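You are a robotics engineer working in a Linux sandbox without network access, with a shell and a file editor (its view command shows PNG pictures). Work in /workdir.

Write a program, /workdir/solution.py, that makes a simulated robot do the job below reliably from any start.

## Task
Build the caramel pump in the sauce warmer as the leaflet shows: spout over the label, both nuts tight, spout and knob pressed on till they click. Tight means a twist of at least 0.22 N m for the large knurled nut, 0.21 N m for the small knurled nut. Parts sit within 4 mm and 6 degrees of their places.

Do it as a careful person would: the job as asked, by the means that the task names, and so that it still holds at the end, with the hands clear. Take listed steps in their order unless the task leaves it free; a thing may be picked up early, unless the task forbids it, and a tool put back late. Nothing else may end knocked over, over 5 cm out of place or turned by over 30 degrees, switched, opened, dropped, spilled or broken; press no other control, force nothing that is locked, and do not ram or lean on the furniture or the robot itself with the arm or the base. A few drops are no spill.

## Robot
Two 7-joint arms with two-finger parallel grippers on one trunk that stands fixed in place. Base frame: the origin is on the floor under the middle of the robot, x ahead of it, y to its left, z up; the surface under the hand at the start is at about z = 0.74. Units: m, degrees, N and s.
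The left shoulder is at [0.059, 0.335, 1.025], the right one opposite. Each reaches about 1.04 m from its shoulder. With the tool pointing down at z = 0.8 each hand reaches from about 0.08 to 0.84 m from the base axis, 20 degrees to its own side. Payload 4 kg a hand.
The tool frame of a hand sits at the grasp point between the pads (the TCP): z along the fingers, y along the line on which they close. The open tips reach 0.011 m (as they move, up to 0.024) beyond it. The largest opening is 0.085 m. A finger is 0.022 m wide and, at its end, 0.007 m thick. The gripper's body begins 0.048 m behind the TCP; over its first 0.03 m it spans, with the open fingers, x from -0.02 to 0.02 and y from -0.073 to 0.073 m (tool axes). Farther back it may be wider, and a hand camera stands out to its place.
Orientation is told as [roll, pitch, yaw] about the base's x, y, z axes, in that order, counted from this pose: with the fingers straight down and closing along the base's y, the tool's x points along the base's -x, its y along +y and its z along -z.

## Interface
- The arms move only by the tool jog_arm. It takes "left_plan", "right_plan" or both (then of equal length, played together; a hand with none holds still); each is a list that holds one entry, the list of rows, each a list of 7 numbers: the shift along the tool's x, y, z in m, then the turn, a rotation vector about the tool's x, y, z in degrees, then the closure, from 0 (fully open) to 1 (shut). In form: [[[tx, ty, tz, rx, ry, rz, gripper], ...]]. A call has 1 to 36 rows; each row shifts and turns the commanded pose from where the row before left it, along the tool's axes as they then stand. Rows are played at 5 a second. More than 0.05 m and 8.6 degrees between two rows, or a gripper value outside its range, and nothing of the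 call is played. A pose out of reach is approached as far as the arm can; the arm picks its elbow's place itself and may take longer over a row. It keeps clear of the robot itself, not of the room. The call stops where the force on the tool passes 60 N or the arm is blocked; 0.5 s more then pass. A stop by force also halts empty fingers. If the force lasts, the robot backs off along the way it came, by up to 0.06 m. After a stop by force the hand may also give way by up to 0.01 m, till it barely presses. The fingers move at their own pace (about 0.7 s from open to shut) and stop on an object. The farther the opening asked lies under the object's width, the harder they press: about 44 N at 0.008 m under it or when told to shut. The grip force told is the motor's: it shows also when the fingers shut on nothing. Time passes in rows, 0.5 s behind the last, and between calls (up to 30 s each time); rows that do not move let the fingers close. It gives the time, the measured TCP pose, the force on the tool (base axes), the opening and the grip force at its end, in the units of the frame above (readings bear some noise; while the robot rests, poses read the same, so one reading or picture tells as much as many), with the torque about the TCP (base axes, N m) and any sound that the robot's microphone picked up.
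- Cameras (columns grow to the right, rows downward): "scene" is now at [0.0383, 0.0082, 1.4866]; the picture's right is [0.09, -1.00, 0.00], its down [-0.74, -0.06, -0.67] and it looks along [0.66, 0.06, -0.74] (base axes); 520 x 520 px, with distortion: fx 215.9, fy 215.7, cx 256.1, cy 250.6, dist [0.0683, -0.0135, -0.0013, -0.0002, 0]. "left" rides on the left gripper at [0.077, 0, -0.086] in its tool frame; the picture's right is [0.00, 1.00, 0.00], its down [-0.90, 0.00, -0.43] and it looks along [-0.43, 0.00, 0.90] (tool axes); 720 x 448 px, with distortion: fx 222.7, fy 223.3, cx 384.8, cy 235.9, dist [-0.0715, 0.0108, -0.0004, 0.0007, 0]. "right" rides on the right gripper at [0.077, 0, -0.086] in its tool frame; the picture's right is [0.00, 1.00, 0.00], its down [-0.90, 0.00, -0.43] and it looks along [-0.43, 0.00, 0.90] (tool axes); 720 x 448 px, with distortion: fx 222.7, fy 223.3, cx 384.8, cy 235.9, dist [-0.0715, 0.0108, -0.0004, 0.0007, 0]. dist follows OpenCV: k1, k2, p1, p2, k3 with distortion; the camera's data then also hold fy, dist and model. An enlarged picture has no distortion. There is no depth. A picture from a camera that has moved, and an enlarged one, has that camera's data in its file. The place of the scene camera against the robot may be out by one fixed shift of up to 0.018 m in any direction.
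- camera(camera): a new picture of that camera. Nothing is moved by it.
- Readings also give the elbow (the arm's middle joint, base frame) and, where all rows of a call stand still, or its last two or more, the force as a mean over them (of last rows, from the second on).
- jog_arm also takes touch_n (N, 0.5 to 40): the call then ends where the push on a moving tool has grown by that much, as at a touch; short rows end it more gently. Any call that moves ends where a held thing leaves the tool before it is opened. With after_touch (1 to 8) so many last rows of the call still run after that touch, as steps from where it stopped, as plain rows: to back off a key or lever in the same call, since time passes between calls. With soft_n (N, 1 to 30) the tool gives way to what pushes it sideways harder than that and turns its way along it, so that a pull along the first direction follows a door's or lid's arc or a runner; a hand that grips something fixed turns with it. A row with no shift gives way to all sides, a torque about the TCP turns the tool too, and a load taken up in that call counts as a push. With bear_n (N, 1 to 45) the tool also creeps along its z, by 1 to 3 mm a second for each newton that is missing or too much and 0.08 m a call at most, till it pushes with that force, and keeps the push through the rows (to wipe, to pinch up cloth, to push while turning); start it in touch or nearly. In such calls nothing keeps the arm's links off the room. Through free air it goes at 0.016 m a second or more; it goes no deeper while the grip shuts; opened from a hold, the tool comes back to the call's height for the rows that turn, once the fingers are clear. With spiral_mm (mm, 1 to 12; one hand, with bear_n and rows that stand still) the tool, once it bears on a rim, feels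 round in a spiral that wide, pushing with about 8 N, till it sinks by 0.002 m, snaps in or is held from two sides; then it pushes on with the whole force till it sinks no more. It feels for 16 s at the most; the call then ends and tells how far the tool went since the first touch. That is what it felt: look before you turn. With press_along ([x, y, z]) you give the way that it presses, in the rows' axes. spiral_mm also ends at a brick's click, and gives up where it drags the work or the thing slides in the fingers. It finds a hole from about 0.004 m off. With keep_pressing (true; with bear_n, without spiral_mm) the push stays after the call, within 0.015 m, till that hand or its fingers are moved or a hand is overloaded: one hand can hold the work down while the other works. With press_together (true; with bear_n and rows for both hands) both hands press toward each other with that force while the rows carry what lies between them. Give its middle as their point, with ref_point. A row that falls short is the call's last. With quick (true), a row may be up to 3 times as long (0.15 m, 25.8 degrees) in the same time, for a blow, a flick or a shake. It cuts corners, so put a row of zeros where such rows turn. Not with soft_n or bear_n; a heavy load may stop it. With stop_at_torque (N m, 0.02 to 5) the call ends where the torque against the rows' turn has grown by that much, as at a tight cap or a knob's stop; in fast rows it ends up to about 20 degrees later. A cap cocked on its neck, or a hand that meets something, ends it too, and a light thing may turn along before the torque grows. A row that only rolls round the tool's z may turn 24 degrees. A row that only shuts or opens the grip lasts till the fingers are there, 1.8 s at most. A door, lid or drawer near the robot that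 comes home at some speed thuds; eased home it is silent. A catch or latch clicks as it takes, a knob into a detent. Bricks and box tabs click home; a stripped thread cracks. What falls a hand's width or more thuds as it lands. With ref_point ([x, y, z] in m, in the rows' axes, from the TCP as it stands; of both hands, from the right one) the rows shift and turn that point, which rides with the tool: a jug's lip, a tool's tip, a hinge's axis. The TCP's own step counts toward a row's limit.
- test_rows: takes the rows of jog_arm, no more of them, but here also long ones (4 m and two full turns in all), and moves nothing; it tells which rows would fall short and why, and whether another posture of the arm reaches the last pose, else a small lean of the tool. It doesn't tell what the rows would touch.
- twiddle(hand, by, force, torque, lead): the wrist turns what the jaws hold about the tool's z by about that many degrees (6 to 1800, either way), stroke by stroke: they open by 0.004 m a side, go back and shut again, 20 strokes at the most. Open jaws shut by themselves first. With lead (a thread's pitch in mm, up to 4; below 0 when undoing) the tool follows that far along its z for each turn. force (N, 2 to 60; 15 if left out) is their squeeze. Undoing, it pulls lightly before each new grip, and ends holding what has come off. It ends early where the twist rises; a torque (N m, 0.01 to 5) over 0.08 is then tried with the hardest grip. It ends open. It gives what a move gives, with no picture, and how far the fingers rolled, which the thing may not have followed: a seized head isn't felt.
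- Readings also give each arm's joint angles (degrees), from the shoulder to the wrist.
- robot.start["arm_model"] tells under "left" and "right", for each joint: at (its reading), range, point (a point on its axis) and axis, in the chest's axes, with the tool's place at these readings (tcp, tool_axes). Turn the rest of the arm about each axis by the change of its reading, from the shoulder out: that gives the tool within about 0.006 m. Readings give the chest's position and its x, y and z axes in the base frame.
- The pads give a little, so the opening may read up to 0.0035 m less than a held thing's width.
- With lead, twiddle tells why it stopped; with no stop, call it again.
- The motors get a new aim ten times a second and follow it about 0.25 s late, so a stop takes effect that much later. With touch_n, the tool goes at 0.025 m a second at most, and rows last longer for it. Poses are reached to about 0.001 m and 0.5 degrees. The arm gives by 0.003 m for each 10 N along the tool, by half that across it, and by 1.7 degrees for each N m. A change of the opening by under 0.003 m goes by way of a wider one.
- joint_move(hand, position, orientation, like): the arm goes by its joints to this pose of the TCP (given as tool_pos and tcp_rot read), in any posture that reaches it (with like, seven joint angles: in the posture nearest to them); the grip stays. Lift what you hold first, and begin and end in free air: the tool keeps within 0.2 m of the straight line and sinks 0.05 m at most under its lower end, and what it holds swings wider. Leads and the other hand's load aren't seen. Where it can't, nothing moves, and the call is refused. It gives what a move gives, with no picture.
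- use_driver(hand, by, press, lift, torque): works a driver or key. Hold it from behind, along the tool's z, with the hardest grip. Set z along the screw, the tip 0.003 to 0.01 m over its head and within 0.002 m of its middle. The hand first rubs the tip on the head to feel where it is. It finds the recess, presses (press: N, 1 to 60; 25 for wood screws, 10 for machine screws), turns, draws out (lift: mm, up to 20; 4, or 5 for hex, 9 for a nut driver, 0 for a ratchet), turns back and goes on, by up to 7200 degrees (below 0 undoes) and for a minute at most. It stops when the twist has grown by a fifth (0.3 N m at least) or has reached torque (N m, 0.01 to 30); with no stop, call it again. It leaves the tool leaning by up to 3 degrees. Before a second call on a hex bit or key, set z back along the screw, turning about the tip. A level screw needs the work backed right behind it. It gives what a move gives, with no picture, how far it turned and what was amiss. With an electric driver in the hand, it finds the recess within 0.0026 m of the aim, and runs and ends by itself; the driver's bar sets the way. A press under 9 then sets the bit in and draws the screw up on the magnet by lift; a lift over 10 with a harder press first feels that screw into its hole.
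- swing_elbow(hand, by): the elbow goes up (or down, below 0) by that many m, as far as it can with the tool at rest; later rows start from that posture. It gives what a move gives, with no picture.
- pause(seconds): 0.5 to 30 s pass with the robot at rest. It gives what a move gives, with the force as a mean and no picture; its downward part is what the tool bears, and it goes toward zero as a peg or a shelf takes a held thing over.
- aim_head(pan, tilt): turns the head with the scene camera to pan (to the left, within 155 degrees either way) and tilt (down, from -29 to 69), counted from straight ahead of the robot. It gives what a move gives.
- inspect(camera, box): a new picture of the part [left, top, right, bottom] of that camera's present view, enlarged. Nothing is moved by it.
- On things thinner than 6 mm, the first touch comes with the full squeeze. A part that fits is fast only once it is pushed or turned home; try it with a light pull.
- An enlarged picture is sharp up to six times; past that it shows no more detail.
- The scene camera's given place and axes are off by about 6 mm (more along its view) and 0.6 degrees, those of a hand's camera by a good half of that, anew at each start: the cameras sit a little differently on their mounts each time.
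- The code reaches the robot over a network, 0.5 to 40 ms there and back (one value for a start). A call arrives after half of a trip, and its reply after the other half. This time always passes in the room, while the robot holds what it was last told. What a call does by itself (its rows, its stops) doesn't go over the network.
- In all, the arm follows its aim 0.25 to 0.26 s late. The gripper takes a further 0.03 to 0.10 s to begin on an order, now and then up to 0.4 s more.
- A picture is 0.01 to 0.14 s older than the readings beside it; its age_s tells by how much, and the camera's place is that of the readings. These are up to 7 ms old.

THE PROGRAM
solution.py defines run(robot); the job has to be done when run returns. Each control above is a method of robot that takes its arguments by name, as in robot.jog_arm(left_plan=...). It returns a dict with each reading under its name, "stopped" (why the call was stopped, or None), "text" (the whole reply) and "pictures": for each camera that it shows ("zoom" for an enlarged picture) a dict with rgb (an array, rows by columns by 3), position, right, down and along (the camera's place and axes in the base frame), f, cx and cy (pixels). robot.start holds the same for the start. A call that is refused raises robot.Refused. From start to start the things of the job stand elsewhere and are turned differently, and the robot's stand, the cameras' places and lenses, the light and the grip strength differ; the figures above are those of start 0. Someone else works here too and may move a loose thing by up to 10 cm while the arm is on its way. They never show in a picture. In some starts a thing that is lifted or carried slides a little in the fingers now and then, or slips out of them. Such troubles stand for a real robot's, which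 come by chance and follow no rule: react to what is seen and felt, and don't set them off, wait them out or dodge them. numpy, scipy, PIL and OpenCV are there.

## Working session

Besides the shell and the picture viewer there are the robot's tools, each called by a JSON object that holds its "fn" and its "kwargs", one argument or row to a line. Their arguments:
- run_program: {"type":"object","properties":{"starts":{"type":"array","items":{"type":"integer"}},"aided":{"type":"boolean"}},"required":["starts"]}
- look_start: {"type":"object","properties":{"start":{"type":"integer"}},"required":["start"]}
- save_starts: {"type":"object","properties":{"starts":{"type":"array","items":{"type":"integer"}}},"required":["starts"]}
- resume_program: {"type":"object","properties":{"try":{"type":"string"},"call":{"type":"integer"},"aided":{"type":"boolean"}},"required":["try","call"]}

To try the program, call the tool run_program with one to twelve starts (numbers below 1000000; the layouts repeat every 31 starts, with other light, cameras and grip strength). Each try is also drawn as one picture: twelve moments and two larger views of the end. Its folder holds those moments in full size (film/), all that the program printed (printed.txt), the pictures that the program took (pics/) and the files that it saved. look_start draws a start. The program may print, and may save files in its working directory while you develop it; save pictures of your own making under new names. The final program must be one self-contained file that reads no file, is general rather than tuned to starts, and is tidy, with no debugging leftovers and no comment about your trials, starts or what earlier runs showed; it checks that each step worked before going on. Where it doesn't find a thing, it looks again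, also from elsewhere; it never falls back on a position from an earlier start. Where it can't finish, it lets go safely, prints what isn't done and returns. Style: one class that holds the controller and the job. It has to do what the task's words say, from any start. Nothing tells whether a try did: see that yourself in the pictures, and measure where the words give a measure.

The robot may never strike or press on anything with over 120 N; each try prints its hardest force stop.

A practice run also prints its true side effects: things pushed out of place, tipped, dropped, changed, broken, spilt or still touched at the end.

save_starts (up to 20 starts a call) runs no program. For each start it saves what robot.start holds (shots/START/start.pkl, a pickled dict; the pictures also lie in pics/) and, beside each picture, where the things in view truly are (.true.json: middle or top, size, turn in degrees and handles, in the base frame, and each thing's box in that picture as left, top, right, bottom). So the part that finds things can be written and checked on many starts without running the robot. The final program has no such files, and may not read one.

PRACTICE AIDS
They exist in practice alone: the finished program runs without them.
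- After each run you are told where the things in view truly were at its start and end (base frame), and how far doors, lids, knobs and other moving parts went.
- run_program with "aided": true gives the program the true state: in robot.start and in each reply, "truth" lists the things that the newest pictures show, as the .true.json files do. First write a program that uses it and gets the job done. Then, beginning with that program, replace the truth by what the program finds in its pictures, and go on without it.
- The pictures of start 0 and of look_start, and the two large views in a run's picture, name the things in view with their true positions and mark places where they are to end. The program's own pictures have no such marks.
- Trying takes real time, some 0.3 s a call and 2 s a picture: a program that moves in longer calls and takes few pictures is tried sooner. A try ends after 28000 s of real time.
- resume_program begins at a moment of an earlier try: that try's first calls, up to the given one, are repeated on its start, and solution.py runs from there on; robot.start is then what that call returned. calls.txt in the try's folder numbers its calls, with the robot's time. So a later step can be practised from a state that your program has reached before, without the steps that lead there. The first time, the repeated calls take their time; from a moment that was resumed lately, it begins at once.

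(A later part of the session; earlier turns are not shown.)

{"fn": "run_program", "kwargs": {
  "starts": [152,154,176,169,157,156,158,160,163,167,177,184],
  "aided": true
}}

```text
start 152: the program ran to its end; ended at 2896 s after 1689 calls; force stops 0; side effects: none; picture: runs/030_start152/film.png
truly, at the start (base frame, m): sauce well middle [0.624, 0.181, 0.787], turned -65.0 degrees; pump body middle [0.653, 0.37, 0.796], turned -55.0 degrees; large valve ball middle [0.766, -0.239, 0.749], turned -88.0 degrees; small valve ball middle [0.618, -0.295, 0.746], turned -118.0 degrees; pump spring middle [0.424, 0.022, 0.767], turned -158.0 degrees; pump plunger middle [0.725, -0.064, 0.784], turned 93.0 degrees; pump cover middle [0.385, 0.164, 0.745], turned 56.0 degrees; portion collar middle [0.813, -0.013, 0.746], turned -99.0 degrees; portion collar middle [0.752, -0.148, 0.746], turned -94.0 degrees; large knurled nut middle [0.655, -0.086, 0.749], turned 36.0 degrees; small knurled nut middle [0.337, -0.117, 0.749], turned 36.0 degrees; pump spout middle [0.702, -0.282, 0.749], turned 143.0 degrees; brown pump knob middle [0.489, -0.013, 0.752], turned 55.0 degrees; drying board middle [0.525, -0.225, 0.753], turned -90.0 degrees
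truly, at the end (base frame, m): sauce well middle [0.611, 0.039, 0.799], turned -90.0 degrees; pump body middle [0.612, 0.038, 0.812], turned -90.0 degrees; large valve ball middle [0.64, 0.039, 0.775], turned -22.0 degrees; small valve ball middle [0.576, 0.039, 0.772], turned -84.0 degrees; pump spring middle [0.64, 0.038, 0.813], turned 175.0 degrees; pump plunger middle [0.64, 0.038, 0.885], turned 126.0 degrees; pump cover middle [0.613, 0.038, 0.852], turned -90.0 degrees; portion collar middle [0.813, -0.013, 0.746], turned -99.0 degrees; portion collar middle [0.752, -0.148, 0.746], turned -94.0 degrees; large knurled nut middle [0.636, -0.142, 0.749], turned -167.0 degrees; small knurled nut middle [0.576, 0.038, 0.866], turned -37.0 degrees; pump spout middle [0.702, -0.282, 0.749], turned 143.0 degrees; brown pump knob middle [0.489, -0.013, 0.752], turned 55.0 degrees
as asked; the c   follow
1687 2888s set_down True
Stopped, as the large nut would not go into its place. Not done: large nut, spout, first collar, second collar, knob.
1689 2896s end cpu 254 101 pics

start 154: the program ran to its end; ended at 2468 s after 1144 calls; force stops 0; side effects: none; picture: runs/030_start154/film.png
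truly, at the start (base frame, m): sauce well middle [0.536, 0.11, 0.787], turned 9.0 degrees; pump body middle [0.59, 0.244, 0.796], turned 87.0 degrees; large valve ball middle [0.492, -0.024, 0.749], turned 21.0 degrees; pump spring middle [0.394, -0.4, 0.752], turned -59.0 degrees; pump plunger middle [0.919, -0.241, 0.784], turned -30.0 degrees; pump cover middle [0.559, 0.346, 0.745], turned -121.0 degrees; portion collar middle [0.753, -0.368, 0.746], turned 2.0 degrees; portion collar middle [0.659, -0.157, 0.746], turned -178.0 degrees; large knurled nut middle [0.653, 0.054, 0.749], turned -149.0 degrees; small knurled nut middle [0.551, -0.471, 0.749], turned 167.0 degrees; pump spout middle [0.801, -0.245, 0.749], turned -28.0 degrees; brown pump knob middle [0.768, -0.114, 0.752], turned 63.0 degrees; drying board middle [0.406, -0.288, 0.753], turned -62.0 degrees
truly, at the end (base frame, m): sauce well middle [0.611, -0.059, 0.799], turned -90.0 degrees; pump body middle [0.543, 0.17, 0.796], turned -89.0 degrees; large valve ball middle [0.492, -0.024, 0.749], turned 21.0 degrees; small valve ball middle [0.537, -0.167, 0.746], turned 74.0 degrees; pump spring middle [0.394, -0.4, 0.752], turned -59.0 degrees; pump plunger middle [0.919, -0.241, 0.784], turned -30.0 degrees; pump cover middle [0.559, 0.346, 0.745], turned -121.0 degrees; portion collar middle [0.753, -0.368, 0.746], turned 2.0 degrees; portion collar middle [0.659, -0.157, 0.746], turned -178.0 degrees; large knurled nut middle [0.653, 0.054, 0.749], turned -149.0 degrees; small knurled nut middle [0.551, -0.471, 0.749], turned 167.0 degrees; pump spout middle [0.801, -0.245, 0.749], turned -28.0 degrees; brown pump knob middle [0.768, -0.114, 0.752], turned 63.0 degrees; drying board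 middle [0.406, -0.288, 0.753], turned -62.0 degrees
as the body would not go into its place. Not done: body, small ball, large ball, spring, plunger, cover, small nut, large nut, spout, first collar, second collar, knob.
1144 2468s end cpu 158 67 pics

start 176: the program ran to its end; ended at 1309 s after 542 calls; force stops 0; side effects: none; picture: runs/030_start176/film.png
truly, at the start (base frame, m): sauce well middle [0.612, 0.19, 0.787], turned -101.0 degrees; pump body middle [0.455, 0.253, 0.796], turned -5.0 degrees; large valve ball middle [0.629, -0.056, 0.749], turned 117.0 degrees; small valve ball middle [0.685, -0.329, 0.746], turned -171.0 degrees; pump spring middle [0.695, -0.159, 0.767], turned 178.0 degrees; pump plunger middle [0.681, -0.079, 0.784], turned 161.0 degrees; pump cover middle [0.625, 0.389, 0.745], turned -20.0 degrees; portion collar middle [0.435, -0.196, 0.746], turned -106.0 degrees; portion collar middle [0.678, -0.442, 0.746], turned 56.0 degrees; large knurled nut middle [0.444, -0.001, 0.749], turned 55.0 degrees; small knurled nut middle [0.622, -0.146, 0.749], turned -127.0 degrees; pump spout middle [0.59, -0.344, 0.749], turned 122.0 degrees; brown pump knob middle [0.74, -0.252, 0.752], turned -84.0 degrees; drying board middle [0.525, -0.225, 0.753], turned -90.0 degrees; leaflet middle [0.84, 0.339, 0.873], turned -92.0 degrees
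truly, at the end (base frame, m): sauce well middle [0.611, 0.04, 0.799], turned -91.0 degrees; pump body middle [0.611, 0.04, 0.812], turned -92.0 degrees; small valve ball middle [0.575, 0.042, 0.772], turned -149.0 degrees; pump spring middle [0.64, 0.039, 0.813], turned -165.0 degrees; pump plunger middle [0.64, 0.039, 0.885], turned 173.0 degrees; pump cover middle [0.612, 0.04, 0.852], turned -92.0 degrees; portion collar middle [0.639, 0.039, 0.881], turned 113.0 degrees; portion collar middle [0.64, 0.039, 0.893], turned 93.0 degrees; large knurled nut middle [0.639, 0.039, 0.866], turned -87.0 degrees; small knurled nut middle [0.575, 0.041, 0.866], turned -126.0 degrees; pump spout middle [0.536, 0.041, 0.888], turned -90.0 degrees; brown pump knob middle [0.64, 0.039, 0.93], turned -65.0 degrees
review knob True [63. 54. 40. 31.] err[-0.  -0.2 -0. ] tilt 0.0/0 |body err[ 0.2 -1.4  0.5] tilt 0.1/0 yaw2.0 |plunger err[ 0.1 -0.3 -0. ] tilt 0.7/0
The pump is built.
542 1309s end cpu 261 106 pics

start 169: the program ran to its end; ended at 2200 s after 995 calls; force stops 0; side effects: none; picture: runs/030_start169/film.png
truly, at the start (base frame, m): sauce well middle [0.394, -0.076, 0.787], turned -118.0 degrees; pump body middle [0.665, 0.231, 0.796], turned 166.0 degrees; large valve ball middle [0.657, -0.069, 0.761], turned 60.0 degrees; small valve ball middle [0.589, -0.231, 0.746], turned -99.0 degrees; pump spring middle [0.816, -0.297, 0.767], turned -176.0 degrees; pump plunger middle [0.789, -0.218, 0.784], turned -174.0 degrees; pump cover middle [0.487, 0.367, 0.745], turned -50.0 degrees; portion collar middle [0.429, -0.228, 0.746], turned -82.0 degrees; portion collar middle [0.753, -0.408, 0.746], turned -132.0 degrees; large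 knurled nut middle [0.859, -0.095, 0.749], turned -150.0 degrees; small knurled nut middle [0.593, -0.529, 0.749], turned -34.0 degrees; pump spout middle [0.692, -0.204, 0.749], turned -148.0 degrees; brown pump knob middle [0.641, -0.372, 0.752], turned 34.0 degrees; drying board middle [0.525, -0.325, 0.753], turned -90.0 degrees
truly, at the end (base frame, m): sauce well middle [0.611, -0.06, 0.799], turned -90.0 degrees; pump body middle [0.584, 0.19, 0.796], turned 89.0 degrees; large valve ball middle [0.67, 0.08, 0.749], turned 107.0 degrees; small valve ball middle [0.589, -0.231, 0.746], turned -99.0 degrees; pump spring middle [0.816, -0.297, 0.767], turned -176.0 degrees; pump plunger middle [0.789, -0.218, 0.784], turned -174.0 degrees; pump cover middle [0.487, 0.367, 0.745], turned -50.0 degrees; portion collar middle [0.429, -0.228, 0.746], turned -82.0 degrees; portion collar middle [0.753, -0.408, 0.746], turned -132.0 degrees; large knurled nut middle [0.859, -0.095, 0.749], turned -150.0 degrees; small knurled nut middle [0.593, -0.529, 0.749], turned -34.0 degrees; pump spout middle [0.692, -0.204, 0.749], turned -148.0 degrees; brown pump knob middle [0.641, -0.372, 0.752], turned 34.0 degrees
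 as the body would not go into its place. Not done: body, small ball, large ball, spring, plunger, cover, small nut, large nut, spout, first collar, second collar, knob.
995 2200s end cpu 171 71 pics

start 157: the program ran to its end; ended at 1379 s after 622 calls; force stops 0; side effects: none; picture: runs/030_start157/film.png
truly, at the start (base frame, m): sauce well middle [0.42, 0.041, 0.787], turned -160.0 degrees; pump body middle [0.668, 0.282, 0.796], turned -100.0 degrees; large valve ball middle [0.684, -0.004, 0.761], turned -148.0 degrees; small valve ball middle [0.486, -0.294, 0.746], turned -124.0 degrees; pump spring middle [0.827, -0.3, 0.767], turned -86.0 degrees; pump plunger middle [0.878, -0.189, 0.784], turned -124.0 degrees; pump cover middle [0.545, 0.408, 0.745], turned -144.0 degrees; portion collar middle [0.684, -0.44, 0.746], turned -35.0 degrees; portion collar middle [0.685, -0.227, 0.746], turned 12.0 degrees; large knurled nut middle [0.733, 0.198, 0.749], turned 53.0 degrees; small knurled nut middle [0.743, 0.111, 0.749], turned -67.0 degrees; pump spout middle [0.437, -0.139, 0.749], turned -156.0 degrees; brown pump knob middle [0.68, -0.365, 0.752], turned 16.0 degrees; drying board middle [0.575, -0.275, 0.753], turned -90.0 degrees
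truly, at the end (base frame, m): sauce well middle [0.661, -0.01, 0.799], turned 89.0 degrees; pump body middle [0.661, -0.01, 0.812], turned -91.0 degrees; small valve ball middle [0.625, -0.01, 0.772], turned -98.0 degrees; pump plunger middle [0.689, -0.011, 0.885], turned -150.0 degrees; pump cover middle [0.66, -0.01, 0.852], turned -92.0 degrees; portion collar middle [0.689, -0.011, 0.893], turned 24.0 degrees; portion collar middle [0.689, -0.011, 0.881], turned 11.0 degrees; large knurled nut middle [0.689, -0.011, 0.866], turned 55.0 degrees; small knurled nut middle [0.625, -0.009, 0.866], turned -47.0 degrees; pump spout middle [0.586, -0.009, 0.888], turned -90.0 degrees; brown pump knob middle [0.689, -0.011, 0.93], turned 50.0 degrees
review knob True [63. 59. 47. 36.] err[ 0.8 -0.2 -0. ] tilt 0.0/0 |body err[-0.8 -1.5  0.4] tilt 0.1/0 yaw1.0 |plunger err[ 0.6 -0.8 -0.1] tilt 0.6/0
The pump is built.
622 1379s end cpu 243 109 pics

start 156: the program ran to its end; ended at 1221 s after 508 calls; force stops 0; side effects: none; picture: runs/030_start156/film.png
truly, at the start (base frame, m): sauce well middle [0.628, 0.077, 0.787], turned 40.0 degrees; pump body middle [0.461, 0.019, 0.796], turned -120.0 degrees; large valve ball middle [0.636, -0.193, 0.749], turned 92.0 degrees; small valve ball middle [0.428, -0.507, 0.758], turned -26.0 degrees; pump spring middle [0.764, -0.314, 0.767], turned 29.0 degrees; pump plunger middle [0.445, -0.422, 0.784], turned 119.0 degrees; pump cover middle [0.567, 0.297, 0.745], turned 92.0 degrees; portion collar middle [0.84, -0.226, 0.746], turned -125.0 degrees; portion collar middle [0.418, -0.511, 0.746], turned -50.0 degrees; large knurled nut middle [0.905, -0.277, 0.749], turned -27.0 degrees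; small knurled nut middle [0.685, -0.455, 0.749], turned 4.0 degrees; pump spout middle [0.698, -0.357, 0.749], turned -176.0 degrees; brown pump knob middle [0.408, -0.234, 0.752], turned -144.0 degrees; drying board middle [0.575, -0.375, 0.753], turned -90.0 degrees
truly, at the end (base frame, m): sauce well middle [0.66, -0.11, 0.799], turned 89.0 degrees; pump body middle [0.661, -0.11, 0.812], turned -92.0 degrees; small valve ball middle [0.625, -0.11, 0.772], turned 35.0 degrees; pump spring middle [0.688, -0.11, 0.813], turned 46.0 degrees; pump plunger middle [0.688, -0.111, 0.885], turned -140.0 degrees; pump cover middle [0.659, -0.11, 0.852], turned -91.0 degrees; portion collar middle [0.689, -0.111, 0.881], turned -132.0 degrees; portion collar middle [0.688, -0.111, 0.893], turned 32.0 degrees; large knurled nut middle [0.689, -0.111, 0.866], turned -1.0 degrees; small knurled nut middle [0.625, -0.109, 0.866], turned 20.0 degrees; pump spout middle [0.585, -0.109, 0.888], turned -90.0 degrees; brown pump knob middle [0.688, -0.111, 0.93], turned 112.0 degrees; red tape gun middle [0.467, 0.845, 0.769], turned -70.0 degrees
 review knob True [78. 77. 66. 53.] err[-0.  -0.5 -0. ] tilt 0.0/0 |body err[-2.2 -0.4  0.4] tilt 0.1/0 yaw1.6 |plunger err[ 0.  -0.1 -0.2] tilt 1.7/0
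The pump is built.
508 1221s end cpu 207 96 pics

start 158: the program ran to its end; ended at 805 s after 378 calls; force stops 0; side effects: none; picture: runs/030_start158/film.png
truly, at the start (base frame, m): sauce well middle [0.497, 0.122, 0.787], turned -93.0 degrees; pump body middle [0.633, 0.243, 0.796], turned 88.0 degrees; large valve ball middle [0.555, -0.391, 0.757], turned -136.0 degrees; pump spring middle [0.636, -0.092, 0.767], turned 156.0 degrees; pump plunger middle [0.667, -0.172, 0.784], turned -77.0 degrees; pump cover middle [0.51, 0.445, 0.745], turned 16.0 degrees; portion collar middle [0.674, -0.268, 0.746], turned 56.0 degrees; portion collar middle [0.71, -0.423, 0.746], turned -125.0 degrees; large knurled nut middle [0.8, -0.1, 0.749], turned 132.0 degrees; small knurled nut middle [0.409, 0.013, 0.749], turned 22.0 degrees; pump spout middle [0.425, -0.109, 0.749], turned -173.0 degrees; brown pump knob middle [0.76, -0.301, 0.752], turned 81.0 degrees; drying board middle [0.565, -0.315, 0.753], turned -99.0 degrees; leaflet middle [0.834, 0.247, 0.873], turned -90.0 degrees
truly, at the end (base frame, m): sauce well middle [0.609, -0.009, 0.799], turned -90.0 degrees; pump body middle [0.61, -0.01, 0.812], turned -90.0 degrees; large valve ball middle [0.625, -0.362, 0.757], turned 126.0 degrees; pump spring middle [0.636, -0.092, 0.767], turned 156.0 degrees; pump plunger middle [0.667, -0.172, 0.784], turned -77.0 degrees; pump cover middle [0.51, 0.445, 0.745], turned 16.0 degrees; portion collar middle [0.674, -0.268, 0.746], turned 56.0 degrees; portion collar middle [0.71, -0.423, 0.746], turned -125.0 degrees; large knurled nut middle [0.8, -0.1, 0.749], turned 132.0 degrees; small knurled nut middle [0.409,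 0.013, 0.749], turned 22.0 degrees; pump spout middle [0.425, -0.109, 0.749], turned -173.0 degrees; brown pump knob middle [0.76, -0.301, 0.752], turned 81.0 degrees
llow
Stopped, as the large ball would not go into its place. Not done: large ball, spring, plunger, cover, small nut, large nut, spout, first collar, second collar, knob.
378 806s end cpu 218 80 pics

start 160: the program ran to its end; ended at 1583 s after 708 calls; force stops 0; side effects: none; picture: runs/030_start160/film.png
truly, at the start (base frame, m): sauce well middle [0.517, 0.015, 0.787], turned -49.0 degrees; pump body middle [0.607, 0.19, 0.796], turned 12.0 degrees; large valve ball middle [0.555, -0.141, 0.749], turned 119.0 degrees; small valve ball middle [0.488, -0.471, 0.746], turned 129.0 degrees; pump spring middle [0.676, -0.275, 0.752], turned 89.0 degrees; pump plunger middle [0.473, -0.239, 0.784], turned -148.0 degrees; pump cover middle [0.618, 0.371, 0.745], turned 15.0 degrees; portion collar middle [0.51, -0.191, 0.746], turned 111.0 degrees; portion collar middle [0.845, -0.476, 0.746], turned 146.0 degrees; large knurled nut middle [0.754, -0.194, 0.749], turned -114.0 degrees; small knurled nut middle [0.742, -0.363, 0.749], turned 136.0 degrees; pump spout middle [0.769, -0.326, 0.749], turned 50.0 degrees; brown pump knob middle [0.658, -0.507, 0.752], turned -100.0 degrees; drying board middle [0.605, -0.31, 0.753], turned -91.0 degrees
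truly, at the end (base frame, m): sauce well middle [0.661, -0.06, 0.799], turned 89.0 degrees; pump body middle [0.661, -0.06, 0.812], turned -92.0 degrees; large valve ball middle [0.689, -0.061, 0.775], turned 71.0 degrees; small valve ball middle [0.625, -0.059, 0.772], turned 175.0 degrees; pump spring middle [0.689, -0.06, 0.813], turned 97.0 degrees; pump plunger middle [0.689, -0.06, 0.885], turned 168.0 degrees; pump cover middle [0.662, -0.06, 0.852], turned -91.0 degrees; portion collar middle [0.689, -0.06, 0.893], turned 177.0 degrees; portion collar middle [0.689, -0.061, 0.881], turned -171.0 degrees; large knurled nut middle [0.689, -0.061, 0.866], turned -142.0 degrees; small knurled nut middle [0.625, -0.059, 0.866], turned 147.0 degrees; pump spout middle [0.586, -0.059, 0.888], turned -90.0 degrees; brown pump knob middle [0.689, -0.06, 0.93], turned 102.0 degrees
review knob True [74. 69. 54. 45.] err[ 0.9 -1.  -0. ] tilt 0.0/0 |body err[ 0.6 -1.5  0.7] tilt 0.1/0 yaw2.5 |plunger err[ 1.1 -1.4 -0.1] tilt 0.9/0
The pump is built.
708 1583s end cpu 286 143 pics

start 163: the program ran to its end; ended at 1413 s after 626 calls; force stops 0; side effects: none; picture: runs/030_start163/film.png
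truly, at the start (base frame, m): sauce well middle [0.766, 0.148, 0.787], turned -180.0 degrees; pump body middle [0.461, 0.141, 0.796], turned 110.0 degrees; large valve ball middle [0.479, 0.06, 0.749], turned -29.0 degrees; small valve ball middle [0.62, -0.129, 0.746], turned -167.0 degrees; pump spring middle [0.429, -0.381, 0.752], turned -87.0 degrees; pump plunger middle [0.645, -0.207, 0.784], turned 15.0 degrees; pump cover middle [0.617, 0.276, 0.745], turned 52.0 degrees; portion collar middle [0.702, -0.29, 0.746], turned 71.0 degrees; portion collar middle [0.715, -0.171, 0.746], turned 167.0 degrees; large knurled nut middle [0.57, -0.169, 0.749], turned 97.0 degrees; small knurled nut middle [0.879, -0.115, 0.749], turned -73.0 degrees; pump spout middle [0.431, -0.184, 0.752], turned 3.0 degrees; brown pump knob middle [0.662, -0.351, 0.752], turned 55.0 degrees; drying board middle [0.485, -0.275, 0.753], turned -87.0 degrees
truly, at the end (base frame, m): sauce well middle [0.66, -0.01, 0.799], turned -91.0 degrees; pump body middle [0.66, -0.01, 0.812], turned -92.0 degrees; large valve ball middle [0.688, -0.011, 0.775], turned -34.0 degrees; small valve ball middle [0.624, -0.009, 0.772], turned -65.0 degrees; pump spring middle [0.688, -0.01, 0.813], turned -59.0 degrees; pump plunger middle [0.688, -0.011, 0.885], turned 25.0 degrees; pump cover middle [0.66, -0.009, 0.852], turned -92.0 degrees; portion collar middle [0.688, -0.011, 0.893], turned 83.0 degrees; portion collar middle [0.688, -0.01, 0.881], turned -179.0 degrees; large knurled nut middle [0.688, -0.01, 0.866], turned 85.0 degrees; small knurled nut middle [0.624, -0.008, 0.866], turned -68.0 degrees; pump spout middle [0.584, -0.009, 0.888], turned -89.0 degrees; brown pump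 knob middle [0.688, -0.011, 0.93], turned 90.0 degrees
review knob True [74. 73. 61. 45.] err[ 0.7  0.2 -0. ] tilt 0.0/0 |body err[ 0.4 -0.4  0.5] tilt 0.1/0 yaw2.1 |plunger err[-0.1  0.9 -0.2] tilt 1.0/0
The pump is built.
626 1413s end cpu 254 111 pics

start 167: the program ran to its end; ended at 1278 s after 529 calls; force stops 0; side effects: none; picture: runs/030_start167/film.png
truly, at the start (base frame, m): sauce well middle [0.439, 0.171, 0.787], turned -140.0 degrees; pump body middle [0.684, 0.209, 0.796], turned 6.0 degrees; large valve ball middle [0.45, 0.051, 0.749], turned -127.0 degrees; small valve ball middle [0.608, -0.07, 0.746], turned -153.0 degrees; pump spring middle [0.508, -0.122, 0.775], turned -128.0 degrees; pump plunger middle [0.423, -0.138, 0.784], turned -9.0 degrees; pump cover middle [0.528, 0.327, 0.745], turned 86.0 degrees; portion collar middle [0.784, -0.083, 0.746], turned -49.0 degrees; portion collar middle [0.661, -0.156, 0.746], turned -132.0 degrees; large knurled nut middle [0.641, -0.087, 0.749], turned 61.0 degrees; small knurled nut middle [0.519, -0.046, 0.749], turned -167.0 degrees; pump spout middle [0.458, -0.455, 0.749], turned 24.0 degrees; brown pump knob middle [0.754, -0.344, 0.752], turned -177.0 degrees; drying board middle [0.536, -0.226, 0.753], turned -90.0 degrees
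truly, at the end (base frame, m): sauce well middle [0.609, 0.04, 0.799], turned -91.0 degrees; pump body middle [0.609, 0.041, 0.812], turned -91.0 degrees; large valve ball middle [0.637, 0.041, 0.775], turned -130.0 degrees; small valve ball middle [0.573, 0.042, 0.772], turned -134.0 degrees; pump spring middle [0.637, 0.04, 0.813], turned -118.0 degrees; pump plunger middle [0.637, 0.04, 0.885], turned -57.0 degrees; pump cover middle [0.61, 0.041, 0.852], turned -91.0 degrees; portion collar middle [0.637, 0.04, 0.893], turned -68.0 degrees; portion collar middle [0.637, 0.04, 0.881], turned 176.0 degrees; large knurled nut middle [0.637, 0.04, 0.866], turned 127.0 degrees; small knurled nut middle [0.573, 0.041, 0.866], turned -130.0 degrees; pump spout middle [0.533, 0.042, 0.888], turned -90.0 degrees; brown pump knob middle [0.637, 0.04, 0.93], turned -141.0 degrees
 review knob True [77. 73. 58. 47.] err[ 0.4 -0.1 -0. ] tilt 0.0/0 |body err[ 1.6 -0.5  0.3] tilt 0.0/0 yaw1.2 |plunger err[ 0.7 -1.5 -0.1] tilt 0.7/0
The pump is built.
529 1278s end cpu 250 99 pics

start 177: the program ran to its end; ended at 2384 s after 1295 calls; force stops 0; side effects: none; picture: runs/030_start177/film.png
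truly, at the start (base frame, m): sauce well middle [0.651, -0.026, 0.787], turned 10.0 degrees; pump body middle [0.459, 0.063, 0.796], turned 67.0 degrees; large valve ball middle [0.792, -0.239, 0.749], turned -53.0 degrees; small valve ball middle [0.426, -0.202, 0.746], turned 15.0 degrees; pump spring middle [0.518, -0.371, 0.752], turned 105.0 degrees; pump plunger middle [0.462, -0.123, 0.784], turned -5.0 degrees; pump cover middle [0.603, 0.147, 0.745], turned -143.0 degrees; portion collar middle [0.765, -0.508, 0.746], turned 28.0 degrees; portion collar middle [0.597, -0.496, 0.746], turned 88.0 degrees; large knurled nut middle [0.761, -0.222, 0.749], turned 116.0 degrees; small knurled nut middle [0.554, -0.61, 0.749], turned -55.0 degrees; pump spout middle [0.754, -0.306, 0.749], turned -80.0 degrees; brown pump knob middle [0.656, -0.342, 0.752], turned 11.0 degrees; drying board middle [0.463, -0.446, 0.753], turned -83.0 degrees
truly, at the end (base frame, m): sauce well middle [0.611, -0.159, 0.799], turned -90.0 degrees; pump body middle [0.612, -0.159, 0.812], turned -90.0 degrees; small valve ball middle [0.576, -0.157, 0.772], turned -9.0 degrees; pump spring middle [0.64, -0.159, 0.813], turned 157.0 degrees; pump plunger middle [0.64, -0.159, 0.885], turned -26.0 degrees; pump cover middle [0.612, -0.158, 0.852], turned -90.0 degrees; portion collar middle [0.765, -0.508, 0.746], turned 28.0 degrees; portion collar middle [0.597, -0.496, 0.746], turned 88.0 degrees; large knurled nut middle [0.48, 0.268, 0.749], turned 93.0 degrees; small knurled nut middle [0.576, -0.158, 0.866], turned -65.0 degrees; pump spout middle [0.754, -0.306, 0.749], turned -80.0 degrees; brown pump knob middle [0.656, -0.342, 0.752], turned 11.0 degrees; drying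 board middle [0.463, -0.446, 0.753], turned -83.0 degrees; red tape gun middle [0.418, 0.794, 0.769], turned -70.0 degrees
as asked; the c   follow
1294 2380s set_down True
Stopped, as the large nut would not go into its place. Not done: large nut, spout, first collar, second collar, knob.
1295 2384s end cpu 282 119 pics

start 184: the program ran to its end; ended at 1221 s after 543 calls; force stops 0; side effects: none; picture: runs/030_start184/film.png
truly, at the start (base frame, m): sauce well middle [0.493, 0.141, 0.787], turned -101.0 degrees; pump body middle [0.586, 0.257, 0.796], turned 79.0 degrees; large valve ball middle [0.445, 0.049, 0.749], turned 96.0 degrees; small valve ball middle [0.708, -0.277, 0.746], turned -13.0 degrees; pump spring middle [0.449, -0.123, 0.767], turned 15.0 degrees; pump plunger middle [0.601, -0.214, 0.749], turned 27.0 degrees; pump cover middle [0.529, 0.411, 0.745], turned -115.0 degrees; portion collar middle [0.558, 0.053, 0.746], turned 156.0 degrees; portion collar middle [0.636, -0.216, 0.746], turned 10.0 degrees; large knurled nut middle [0.781, -0.169, 0.749], turned 2.0 degrees; small knurled nut middle [0.387, -0.436, 0.749], turned -9.0 degrees; pump spout middle [0.71, -0.367, 0.749], turned 6.0 degrees; brown pump knob middle [0.432, -0.295, 0.752], turned 18.0 degrees; drying board middle [0.525, -0.325, 0.753], turned -90.0 degrees
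truly, at the end (base frame, m): sauce well middle [0.611, -0.06, 0.799], turned -90.0 degrees; pump body middle [0.611, -0.061, 0.812], turned -89.0 degrees; large valve ball middle [0.639, -0.061, 0.775], turned 88.0 degrees; small valve ball middle [0.575, -0.062, 0.772], turned 11.0 degrees; pump spring middle [0.638, -0.061, 0.813], turned 18.0 degrees; pump plunger middle [0.639, -0.061, 0.885], turned 117.0 degrees; pump cover middle [0.61, -0.06, 0.852], turned -89.0 degrees; portion collar middle [0.638, -0.061, 0.881], turned 105.0 degrees; portion collar middle [0.639, -0.061, 0.893], turned 75.0 degrees; large knurled nut middle [0.639, -0.06, 0.866], turned 6.0 degrees; small knurled nut middle [0.575, -0.061, 0.866], turned 7.0 degrees; pump spout middle [0.535, -0.061, 0.888], turned -89.0 degrees; brown pump knob middle [0.639, -0.061, 0.93], turned 48.0 degrees
review knob True [75. 68. 58. 45.] err[-0.6  0.  -0.1] tilt 0.0/0 |body err[-1.4  0.3  0.4] tilt 0.2/0 yaw-0.4 |plunger err[-0.8 -0.2 -0.1] tilt 1.0/0
The pump is built.
543 1221s end cpu 239 94 pics
```

```bash
cd /workdir; cat > dev/lg.sh <<'EOF'
#!/bin/bash
# lg.sh RUN PART N : short log from a part on
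sed -n "/===== $2/,\$p" /workdir/runs/$1/log.txt | grep -v "touch_n': [0-9]*} stopped.*asked\|did not go in\|set_down True" | sed "s/! jog_arm {} None  \['\(.*\) hand out of reach.*/REACH \1/" | cut -c1-${4:-140} | head -$3
EOF
chmod +x dev/lg.sh; dev/lg.sh 030_start152 "large nut" 30; echo; dev/lg.sh 030_start177 "large nut" 26
```

```text
321 778s ===== large nut cpu 175
325 798s study large nut True 0.91 v1 moved 0 err[ 0.2 -0.7  0.1] tilt 0.0/180
325 798s plan large nut right final [639.3  37.9 864. ] tilt 10>10 pad [0. 0. 9.] 4s
337 817s pick large nut True gap 41.8 
347 833s lower large nut False h-seat 5.0 [-2.4, -1.0, 7.0]
358 849s lower large nut False h-seat 5.1 [-0.6, -0.9, 5.9]
371 867s lower large nut False h-seat 4.9 [-1.9, -0.3, 4.7]
389 890s lower large nut False h-seat 5.1 [-1.7, -1.0, 6.8]
402 907s lower large nut False h-seat 5.3 [-2.3, -1.1, 7.5]
410 920s study large nut True 0.90 v1 moved 1 err[ 0.3 -0.4  0.1] tilt 0.0/180
410 920s plan large nut right final [639.3  37.9 864. ] tilt 10>10 pad [0. 0. 9.] 4s
422 938s pick large nut True gap 43.1 
430 953s lower large nut False h-seat 5.0 [-1.3, -0.9, 5.4]
442 970s lower large nut False h-seat 4.5 [-1.6, -0.1, 6.1]
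454 986s lower large nut False h-seat 4.9 [-1.2, -2.1, 6.7]
467 1004s lower large nut False h-seat 5.0 [-1.2, 0.7, 5.4]
481 1023s lower large nut False h-seat 4.8 [-1.9, -1.2, 6.5]
489 1036s study large nut True 0.90 v1 moved 1 err[ 0.1 -1.   0.1] tilt 0.0/180
489 1036s plan large nut right final [639.3  37.9 864. ] tilt 10>10 pad [0. 0. 9.] 4s
498 1052s pick large nut True gap 42.8 
508 1068s lower large nut False h-seat 5.1 [-0.3, -0.7, 5.7]
523 1087s lower large nut False h-seat 5.2 [-2.0, -0.7, 5.2]
539 1108s lower large nut False h-seat 5.0 [-2.3, -0.9, 6.5]
552 1126s lower large nut False h-seat 5.0 [-2.0, 0.1, 5.6]
566 1144s lower large nut False h-seat 5.2 [-2.0, -0.7, 6.6]
574 1158s study large nut True 0.90 v1 moved 1 err[-0.2 -1.   0.2] tilt 0.0/180
574 1158s plan large nut right final [639.3  37.9 864. ] tilt 10>10 pad [0. 0. 9.] 2s
583 1172s pick large nut True gap 43.3 
592 1187s lower large nut False h-seat 5.2 [-1.5, -1.9, 6.0]
604 1205s lower large nut False h-seat 5.0 [-1.0, 0.2, 6.1]

448 983s ===== large nut cpu 206
454 1000s study large nut True 0.91 v1 moved 0 err[-0.3  1.2  0.1] tilt 0.0/180
454 1000s plan large nut right final [ 637.8 -158.3  864. ] tilt 10>10 pad [0. 0. 9.] 4s
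464 1026s pick large nut True gap 44.2 
473 1043s lower large nut False h-seat 5.2 [-0.6, -1.4, 4.8]
488 1062s lower large nut False h-seat 5.2 [-0.8, -1.0, 5.7]
499 1078s lower large nut False h-seat 5.4 [0.5, -1.5, 6.8]
506 1087s lower large nut False h-seat 64.5 [-0.1, 1.2, -1.3]
516 1100s lower large nut False h-seat 5.2 [-1.3, -0.7, 5.1]
526 1125s study large nut True 0.93 v1 moved 0 err[-0.2  0.8  0.1] tilt 0.0/180
526 1125s plan large nut right final [ 637.8 -158.3  864. ] tilt 10>10 pad [0. 0. 9.] 3s
538 1150s pick large nut True gap 43.7 
547 1166s lower large nut False h-seat 5.2 [-2.2, -1.3, 6.5]
554 1175s lower large nut False h-seat 65.0 [-0.5, 0.5, 0.6]
560 1180s lower large nut False h-seat 65.0 [1.2, -0.3, -0.2]
568 1192s lower large nut False h-seat 5.2 [-1.3, -0.2, 6.2]
575 1200s lower large nut False h-seat 64.9 [0.3, -0.6, -1.5]
585 1224s study large nut True 0.92 v1 moved 1 err[0.3 1.  0.1] tilt 0.0/180
585 1224s plan large nut right final [ 637.8 -158.3  864. ] tilt 10>10 pad [0. 0. 9.] 5s
599 1253s pick large nut True gap 42.1 
608 1269s lower large nut False h-seat 4.9 [-1.3, -1.3, 6.4]
621 1287s lower large nut False h-seat 5.0 [0.0, -1.3, 6.1]
627 1295s lower large nut False h-seat 65.1 [-0.4, 0.3, 0.0]
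633 1300s lower large nut False h-seat 65.2 [1.3, -1.3, 0.8]
636 1304s lower large nut False h-seat 65.1 [1.0, -0.3, 0.2]
646 1327s study large nut True 0.91 v1 moved 1 err[0.  1.4 0.1] tilt 0.0/180
```

```bash
cd /workdir && dev/lg.sh 030_start154 "body" 28; echo; dev/lg.sh 030_start169 "body" 28; echo; dev/lg.sh 030_start158 "large ball" 22
```

```text
126 323s ===== body cpu 120
129 333s study body True 0.90 v1 moved 1 err[0.6 0.7 0.4] tilt 0.1/0 yaw0.7
129 333s plan body left final [610.6 -59.  756. ] tilt 15>15 pad [ 28.   0. 104.] 2s
141 351s pick body True gap 31.2 
152 378s lower body False h-seat 89.7 [-0.1, -0.3, 4.5]
163 400s lower body False h-seat 89.7 [-0.4, -0.4, 4.1]
174 422s lower body False h-seat 89.9 [-1.2, 0.6, 4.1]
184 442s lower body False h-seat 89.8 [-2.2, 0.3, 2.5]
195 462s lower body False h-seat 89.9 [0.4, 0.5, 4.8]
203 479s study body True 0.90 v1 moved 1 err[0.5 0.3 0.4] tilt 0.1/0 yaw0.7
203 479s plan body left final [610.6 -59.  756. ] tilt 15>15 pad [ 28.   0. 104.] 0s
213 493s pick body True gap 31.2 
220 516s lower body False h-seat 89.7 [-0.9, 0.3, 4.2]
231 538s lower body False h-seat 89.5 [-0.7, -0.1, 3.1]
242 559s lower body False h-seat 89.5 [0.9, 0.1, 4.4]
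248 574s lower body False h-seat 89.7 [0.8, -0.1, 4.5]
259 595s lower body False h-seat 89.5 [0.0, -0.6, 4.2]
267 614s study body True 0.89 v1 moved 0 err[0.1 0.4 0.3] tilt 0.1/0 yaw-0.0
267 614s plan body left final [610.6 -59.  756. ] tilt 45>45 pad [ 28.   0. 104.] 0s
280 631s pick body True gap 31.2 
292 660s lower body False h-seat 89.8 [-0.1, 0.3, 4.1]
301 679s lower body False h-seat 89.8 [-0.3, 0.3, 4.2]
308 696s lower body False h-seat 89.9 [-0.6, -1.3, 4.2]
316 714s lower body False h-seat 89.7 [-1.3, -0.6, 3.7]
327 734s lower body False h-seat 89.9 [0.6, -0.2, 4.3]
336 754s study body True 0.89 v1 moved 0 err[0.6 0.5 0.2] tilt 0.1/0 yaw0.4
336 754s plan body right final [610.6 -59.  756. ] tilt 15>15 pad [ 28.   0. 104.] 0s
350 778s pick body True gap 31.0 

171 432s ===== body cpu 138
174 442s study body True 0.92 v1 moved 0 err[-0.1 -0.3  0.5] tilt 0.1/0 yaw-0.3
174 442s plan body left final [609.8 -61.2 756. ] tilt 15>15 pad [ 28.   0. 104.] 2s
182 454s pick body True gap 31.0 
185 458s FORCED DROP body [651.6 170.4 815.7] gap 0
The body slipped out of the fingers.
190 467s study body True 0.91 v1 moved 0 err[-0.3 -1.1  0.5] tilt 0.1/0 yaw0.4
190 467s plan body right final [609.8 -61.2 756. ] tilt 15>15 pad [ 28.   0. 104.] 0s
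202 492s pick body True gap 31.2 
210 513s lower body False h-seat 89.6 [-0.2, 0.5, 3.2]
217 530s lower body False h-seat 89.6 [-1.3, -0.5, 4.2]
226 549s lower body False h-seat 89.7 [-0.7, -0.3, 2.9]
234 567s lower body False h-seat 89.8 [-0.4, -0.4, 2.6]
243 586s lower body False h-seat 89.7 [-0.1, 0.6, 4.0]
252 608s study body True 0.91 v1 moved 1 err[-0.3 -0.2  0.5] tilt 0.1/0 yaw-0.2
252 608s plan body right final [609.8 -61.2 756. ] tilt 15>15 pad [ 28.   0. 104.] 0s
264 630s pick body True gap 31.0 
271 656s lower body False h-seat 90.3 [-1.0, 1.0, 2.7]
282 676s lower body False h-seat 90.0 [0.6, -0.2, 3.6]
293 697s lower body False h-seat 90.2 [-0.2, -0.3, 4.2]
302 716s lower body False h-seat 90.1 [0.4, 0.0, 3.1]
310 734s lower body False h-seat 90.0 [-1.4, 0.1, 4.0]
320 762s study body True 0.91 v1 moved 0 err[ 0.1 -0.2  0.4] tilt 0.1/0 yaw0.6
320 762s plan body right final [609.8 -61.2 756. ] tilt 45>45 pad [ 28.   0. 104.] 0s
331 784s pick body True gap 31.4 
337 809s lower body False h-seat 89.9 [-0.1, -0.2, 2.8]
343 825s lower body False h-seat 90.0 [0.1, 0.4, 2.7]
351 843s lower body False h-seat 90.2 [-0.1, 0.7, 2.0]

190 458s ===== large ball cpu 127
193 466s study large ball True 0.70 v1 moved 0 err[-1.8 -1.3 -0.1] tilt 0.0/9
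193 466s plan large ball right final [636.7  -9.3 869. ] tilt 0>0 pad [0. 0. 9.] 4s
203 484s pick large ball True gap 18.0 
206 487s FORCED DROP large ball [ 565.7 -337.1  789.9] gap 0
The large ball slipped out of the fingers.
211 495s study large ball True 0.82 v1 moved 3 err[-1.1 -1.3 10.8] tilt 0.0/165
211 495s plan large ball right final [636.7  -9.3 869. ] tilt 0>0 pad [0. 0. 9.] 5s
The fingers did not close on the large ball.
224 515s pick large ball False gap 25.9 
226 517s study large ball True 0.52 v1 moved 7 err[-0.5 -1.1 10.8] tilt 0.0/154
226 517s plan large ball right final [636.7  -9.3 869. ] tilt 0>0 pad [0. 0. 9.] 3s
The fingers did not close on the large ball.
234 530s pick large ball False gap 26.1 
236 533s study large ball True 0.76 v1 moved 7 err[-1.2 -1.5 10.8] tilt 0.0/155
236 533s plan large ball right final [636.7  -9.3 869. ] tilt 0>0 pad [0. 0. 9.] 5s
The fingers did not close on the large ball.
245 549s pick large ball False gap 26.0 
247 552s study large ball True 0.70 v1 moved 1 err[-0.9 -0.8 10.8] tilt 0.0/152
247 552s plan large ball right final [636.7  -9.3 869. ] tilt 0>0 pad [0. 0. 9.] 5s
The fingers did not close on the large ball.
255 569s pick large ball False gap 26.1 
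```

```bash
cd /workdir && wc -l src/*.py dev/*.py && ls
```

```text
   214 src/00_head.py
   278 src/10_models.py
   216 src/20_motion.py
   309 src/30_seeing.py
   204 src/40_finding.py
   186 src/50_planning.py
   173 src/60_handling.py
   138 src/70_job.py
    20 dev/b1.py
    10 dev/b2.py
    23 dev/b3.py
    38 dev/ba0.py
    37 dev/ba1.py
    23 dev/ba2.py
    23 dev/col.py
    28 dev/col2.py
    13 dev/crop.py
     8 dev/data.py
    30 dev/elb.py
    11 dev/g1.py
    15 dev/g2.py
    50 dev/geo.py
    14 dev/h1.py
    18 dev/h2.py
    37 dev/lay.py
    39 dev/lib0.py
    22 dev/lib1.py
    84 dev/lib2.py
    28 dev/lib3.py
   118 dev/lib4.py
   101 dev/log.py
   115 dev/mock.py
    14 dev/mont.py
    26 dev/p1.py
    31 dev/p2.py
    39 dev/p3.py
     8 dev/p4.py
    72 dev/pk.py
    11 dev/reg.py
    16 dev/side.py
    27 dev/side2.py
    29 dev/side3.py
    15 dev/slips.py
    10 dev/sp.py
     3 dev/sub.py
    19 dev/sum.py
    10 dev/t1.py
   104 dev/t2.py
    24 dev/t3.py
    14 dev/top.py
     9 dev/v1.py
     8 dev/v2.py
     9 dev/v3.py
     7 dev/w1.py
    14 dev/w2.py
    21 dev/w3.py
    13 dev/w4.py
     6 dev/w5.py
    23 dev/x1.py
    17 dev/x2.py
    10 dev/x3.py
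    20 dev/x4.py
    19 dev/x5.py
  3271 total
dev
pics
runs
shots
solution.py
src
start0
tab.py
tab2.py
v
```

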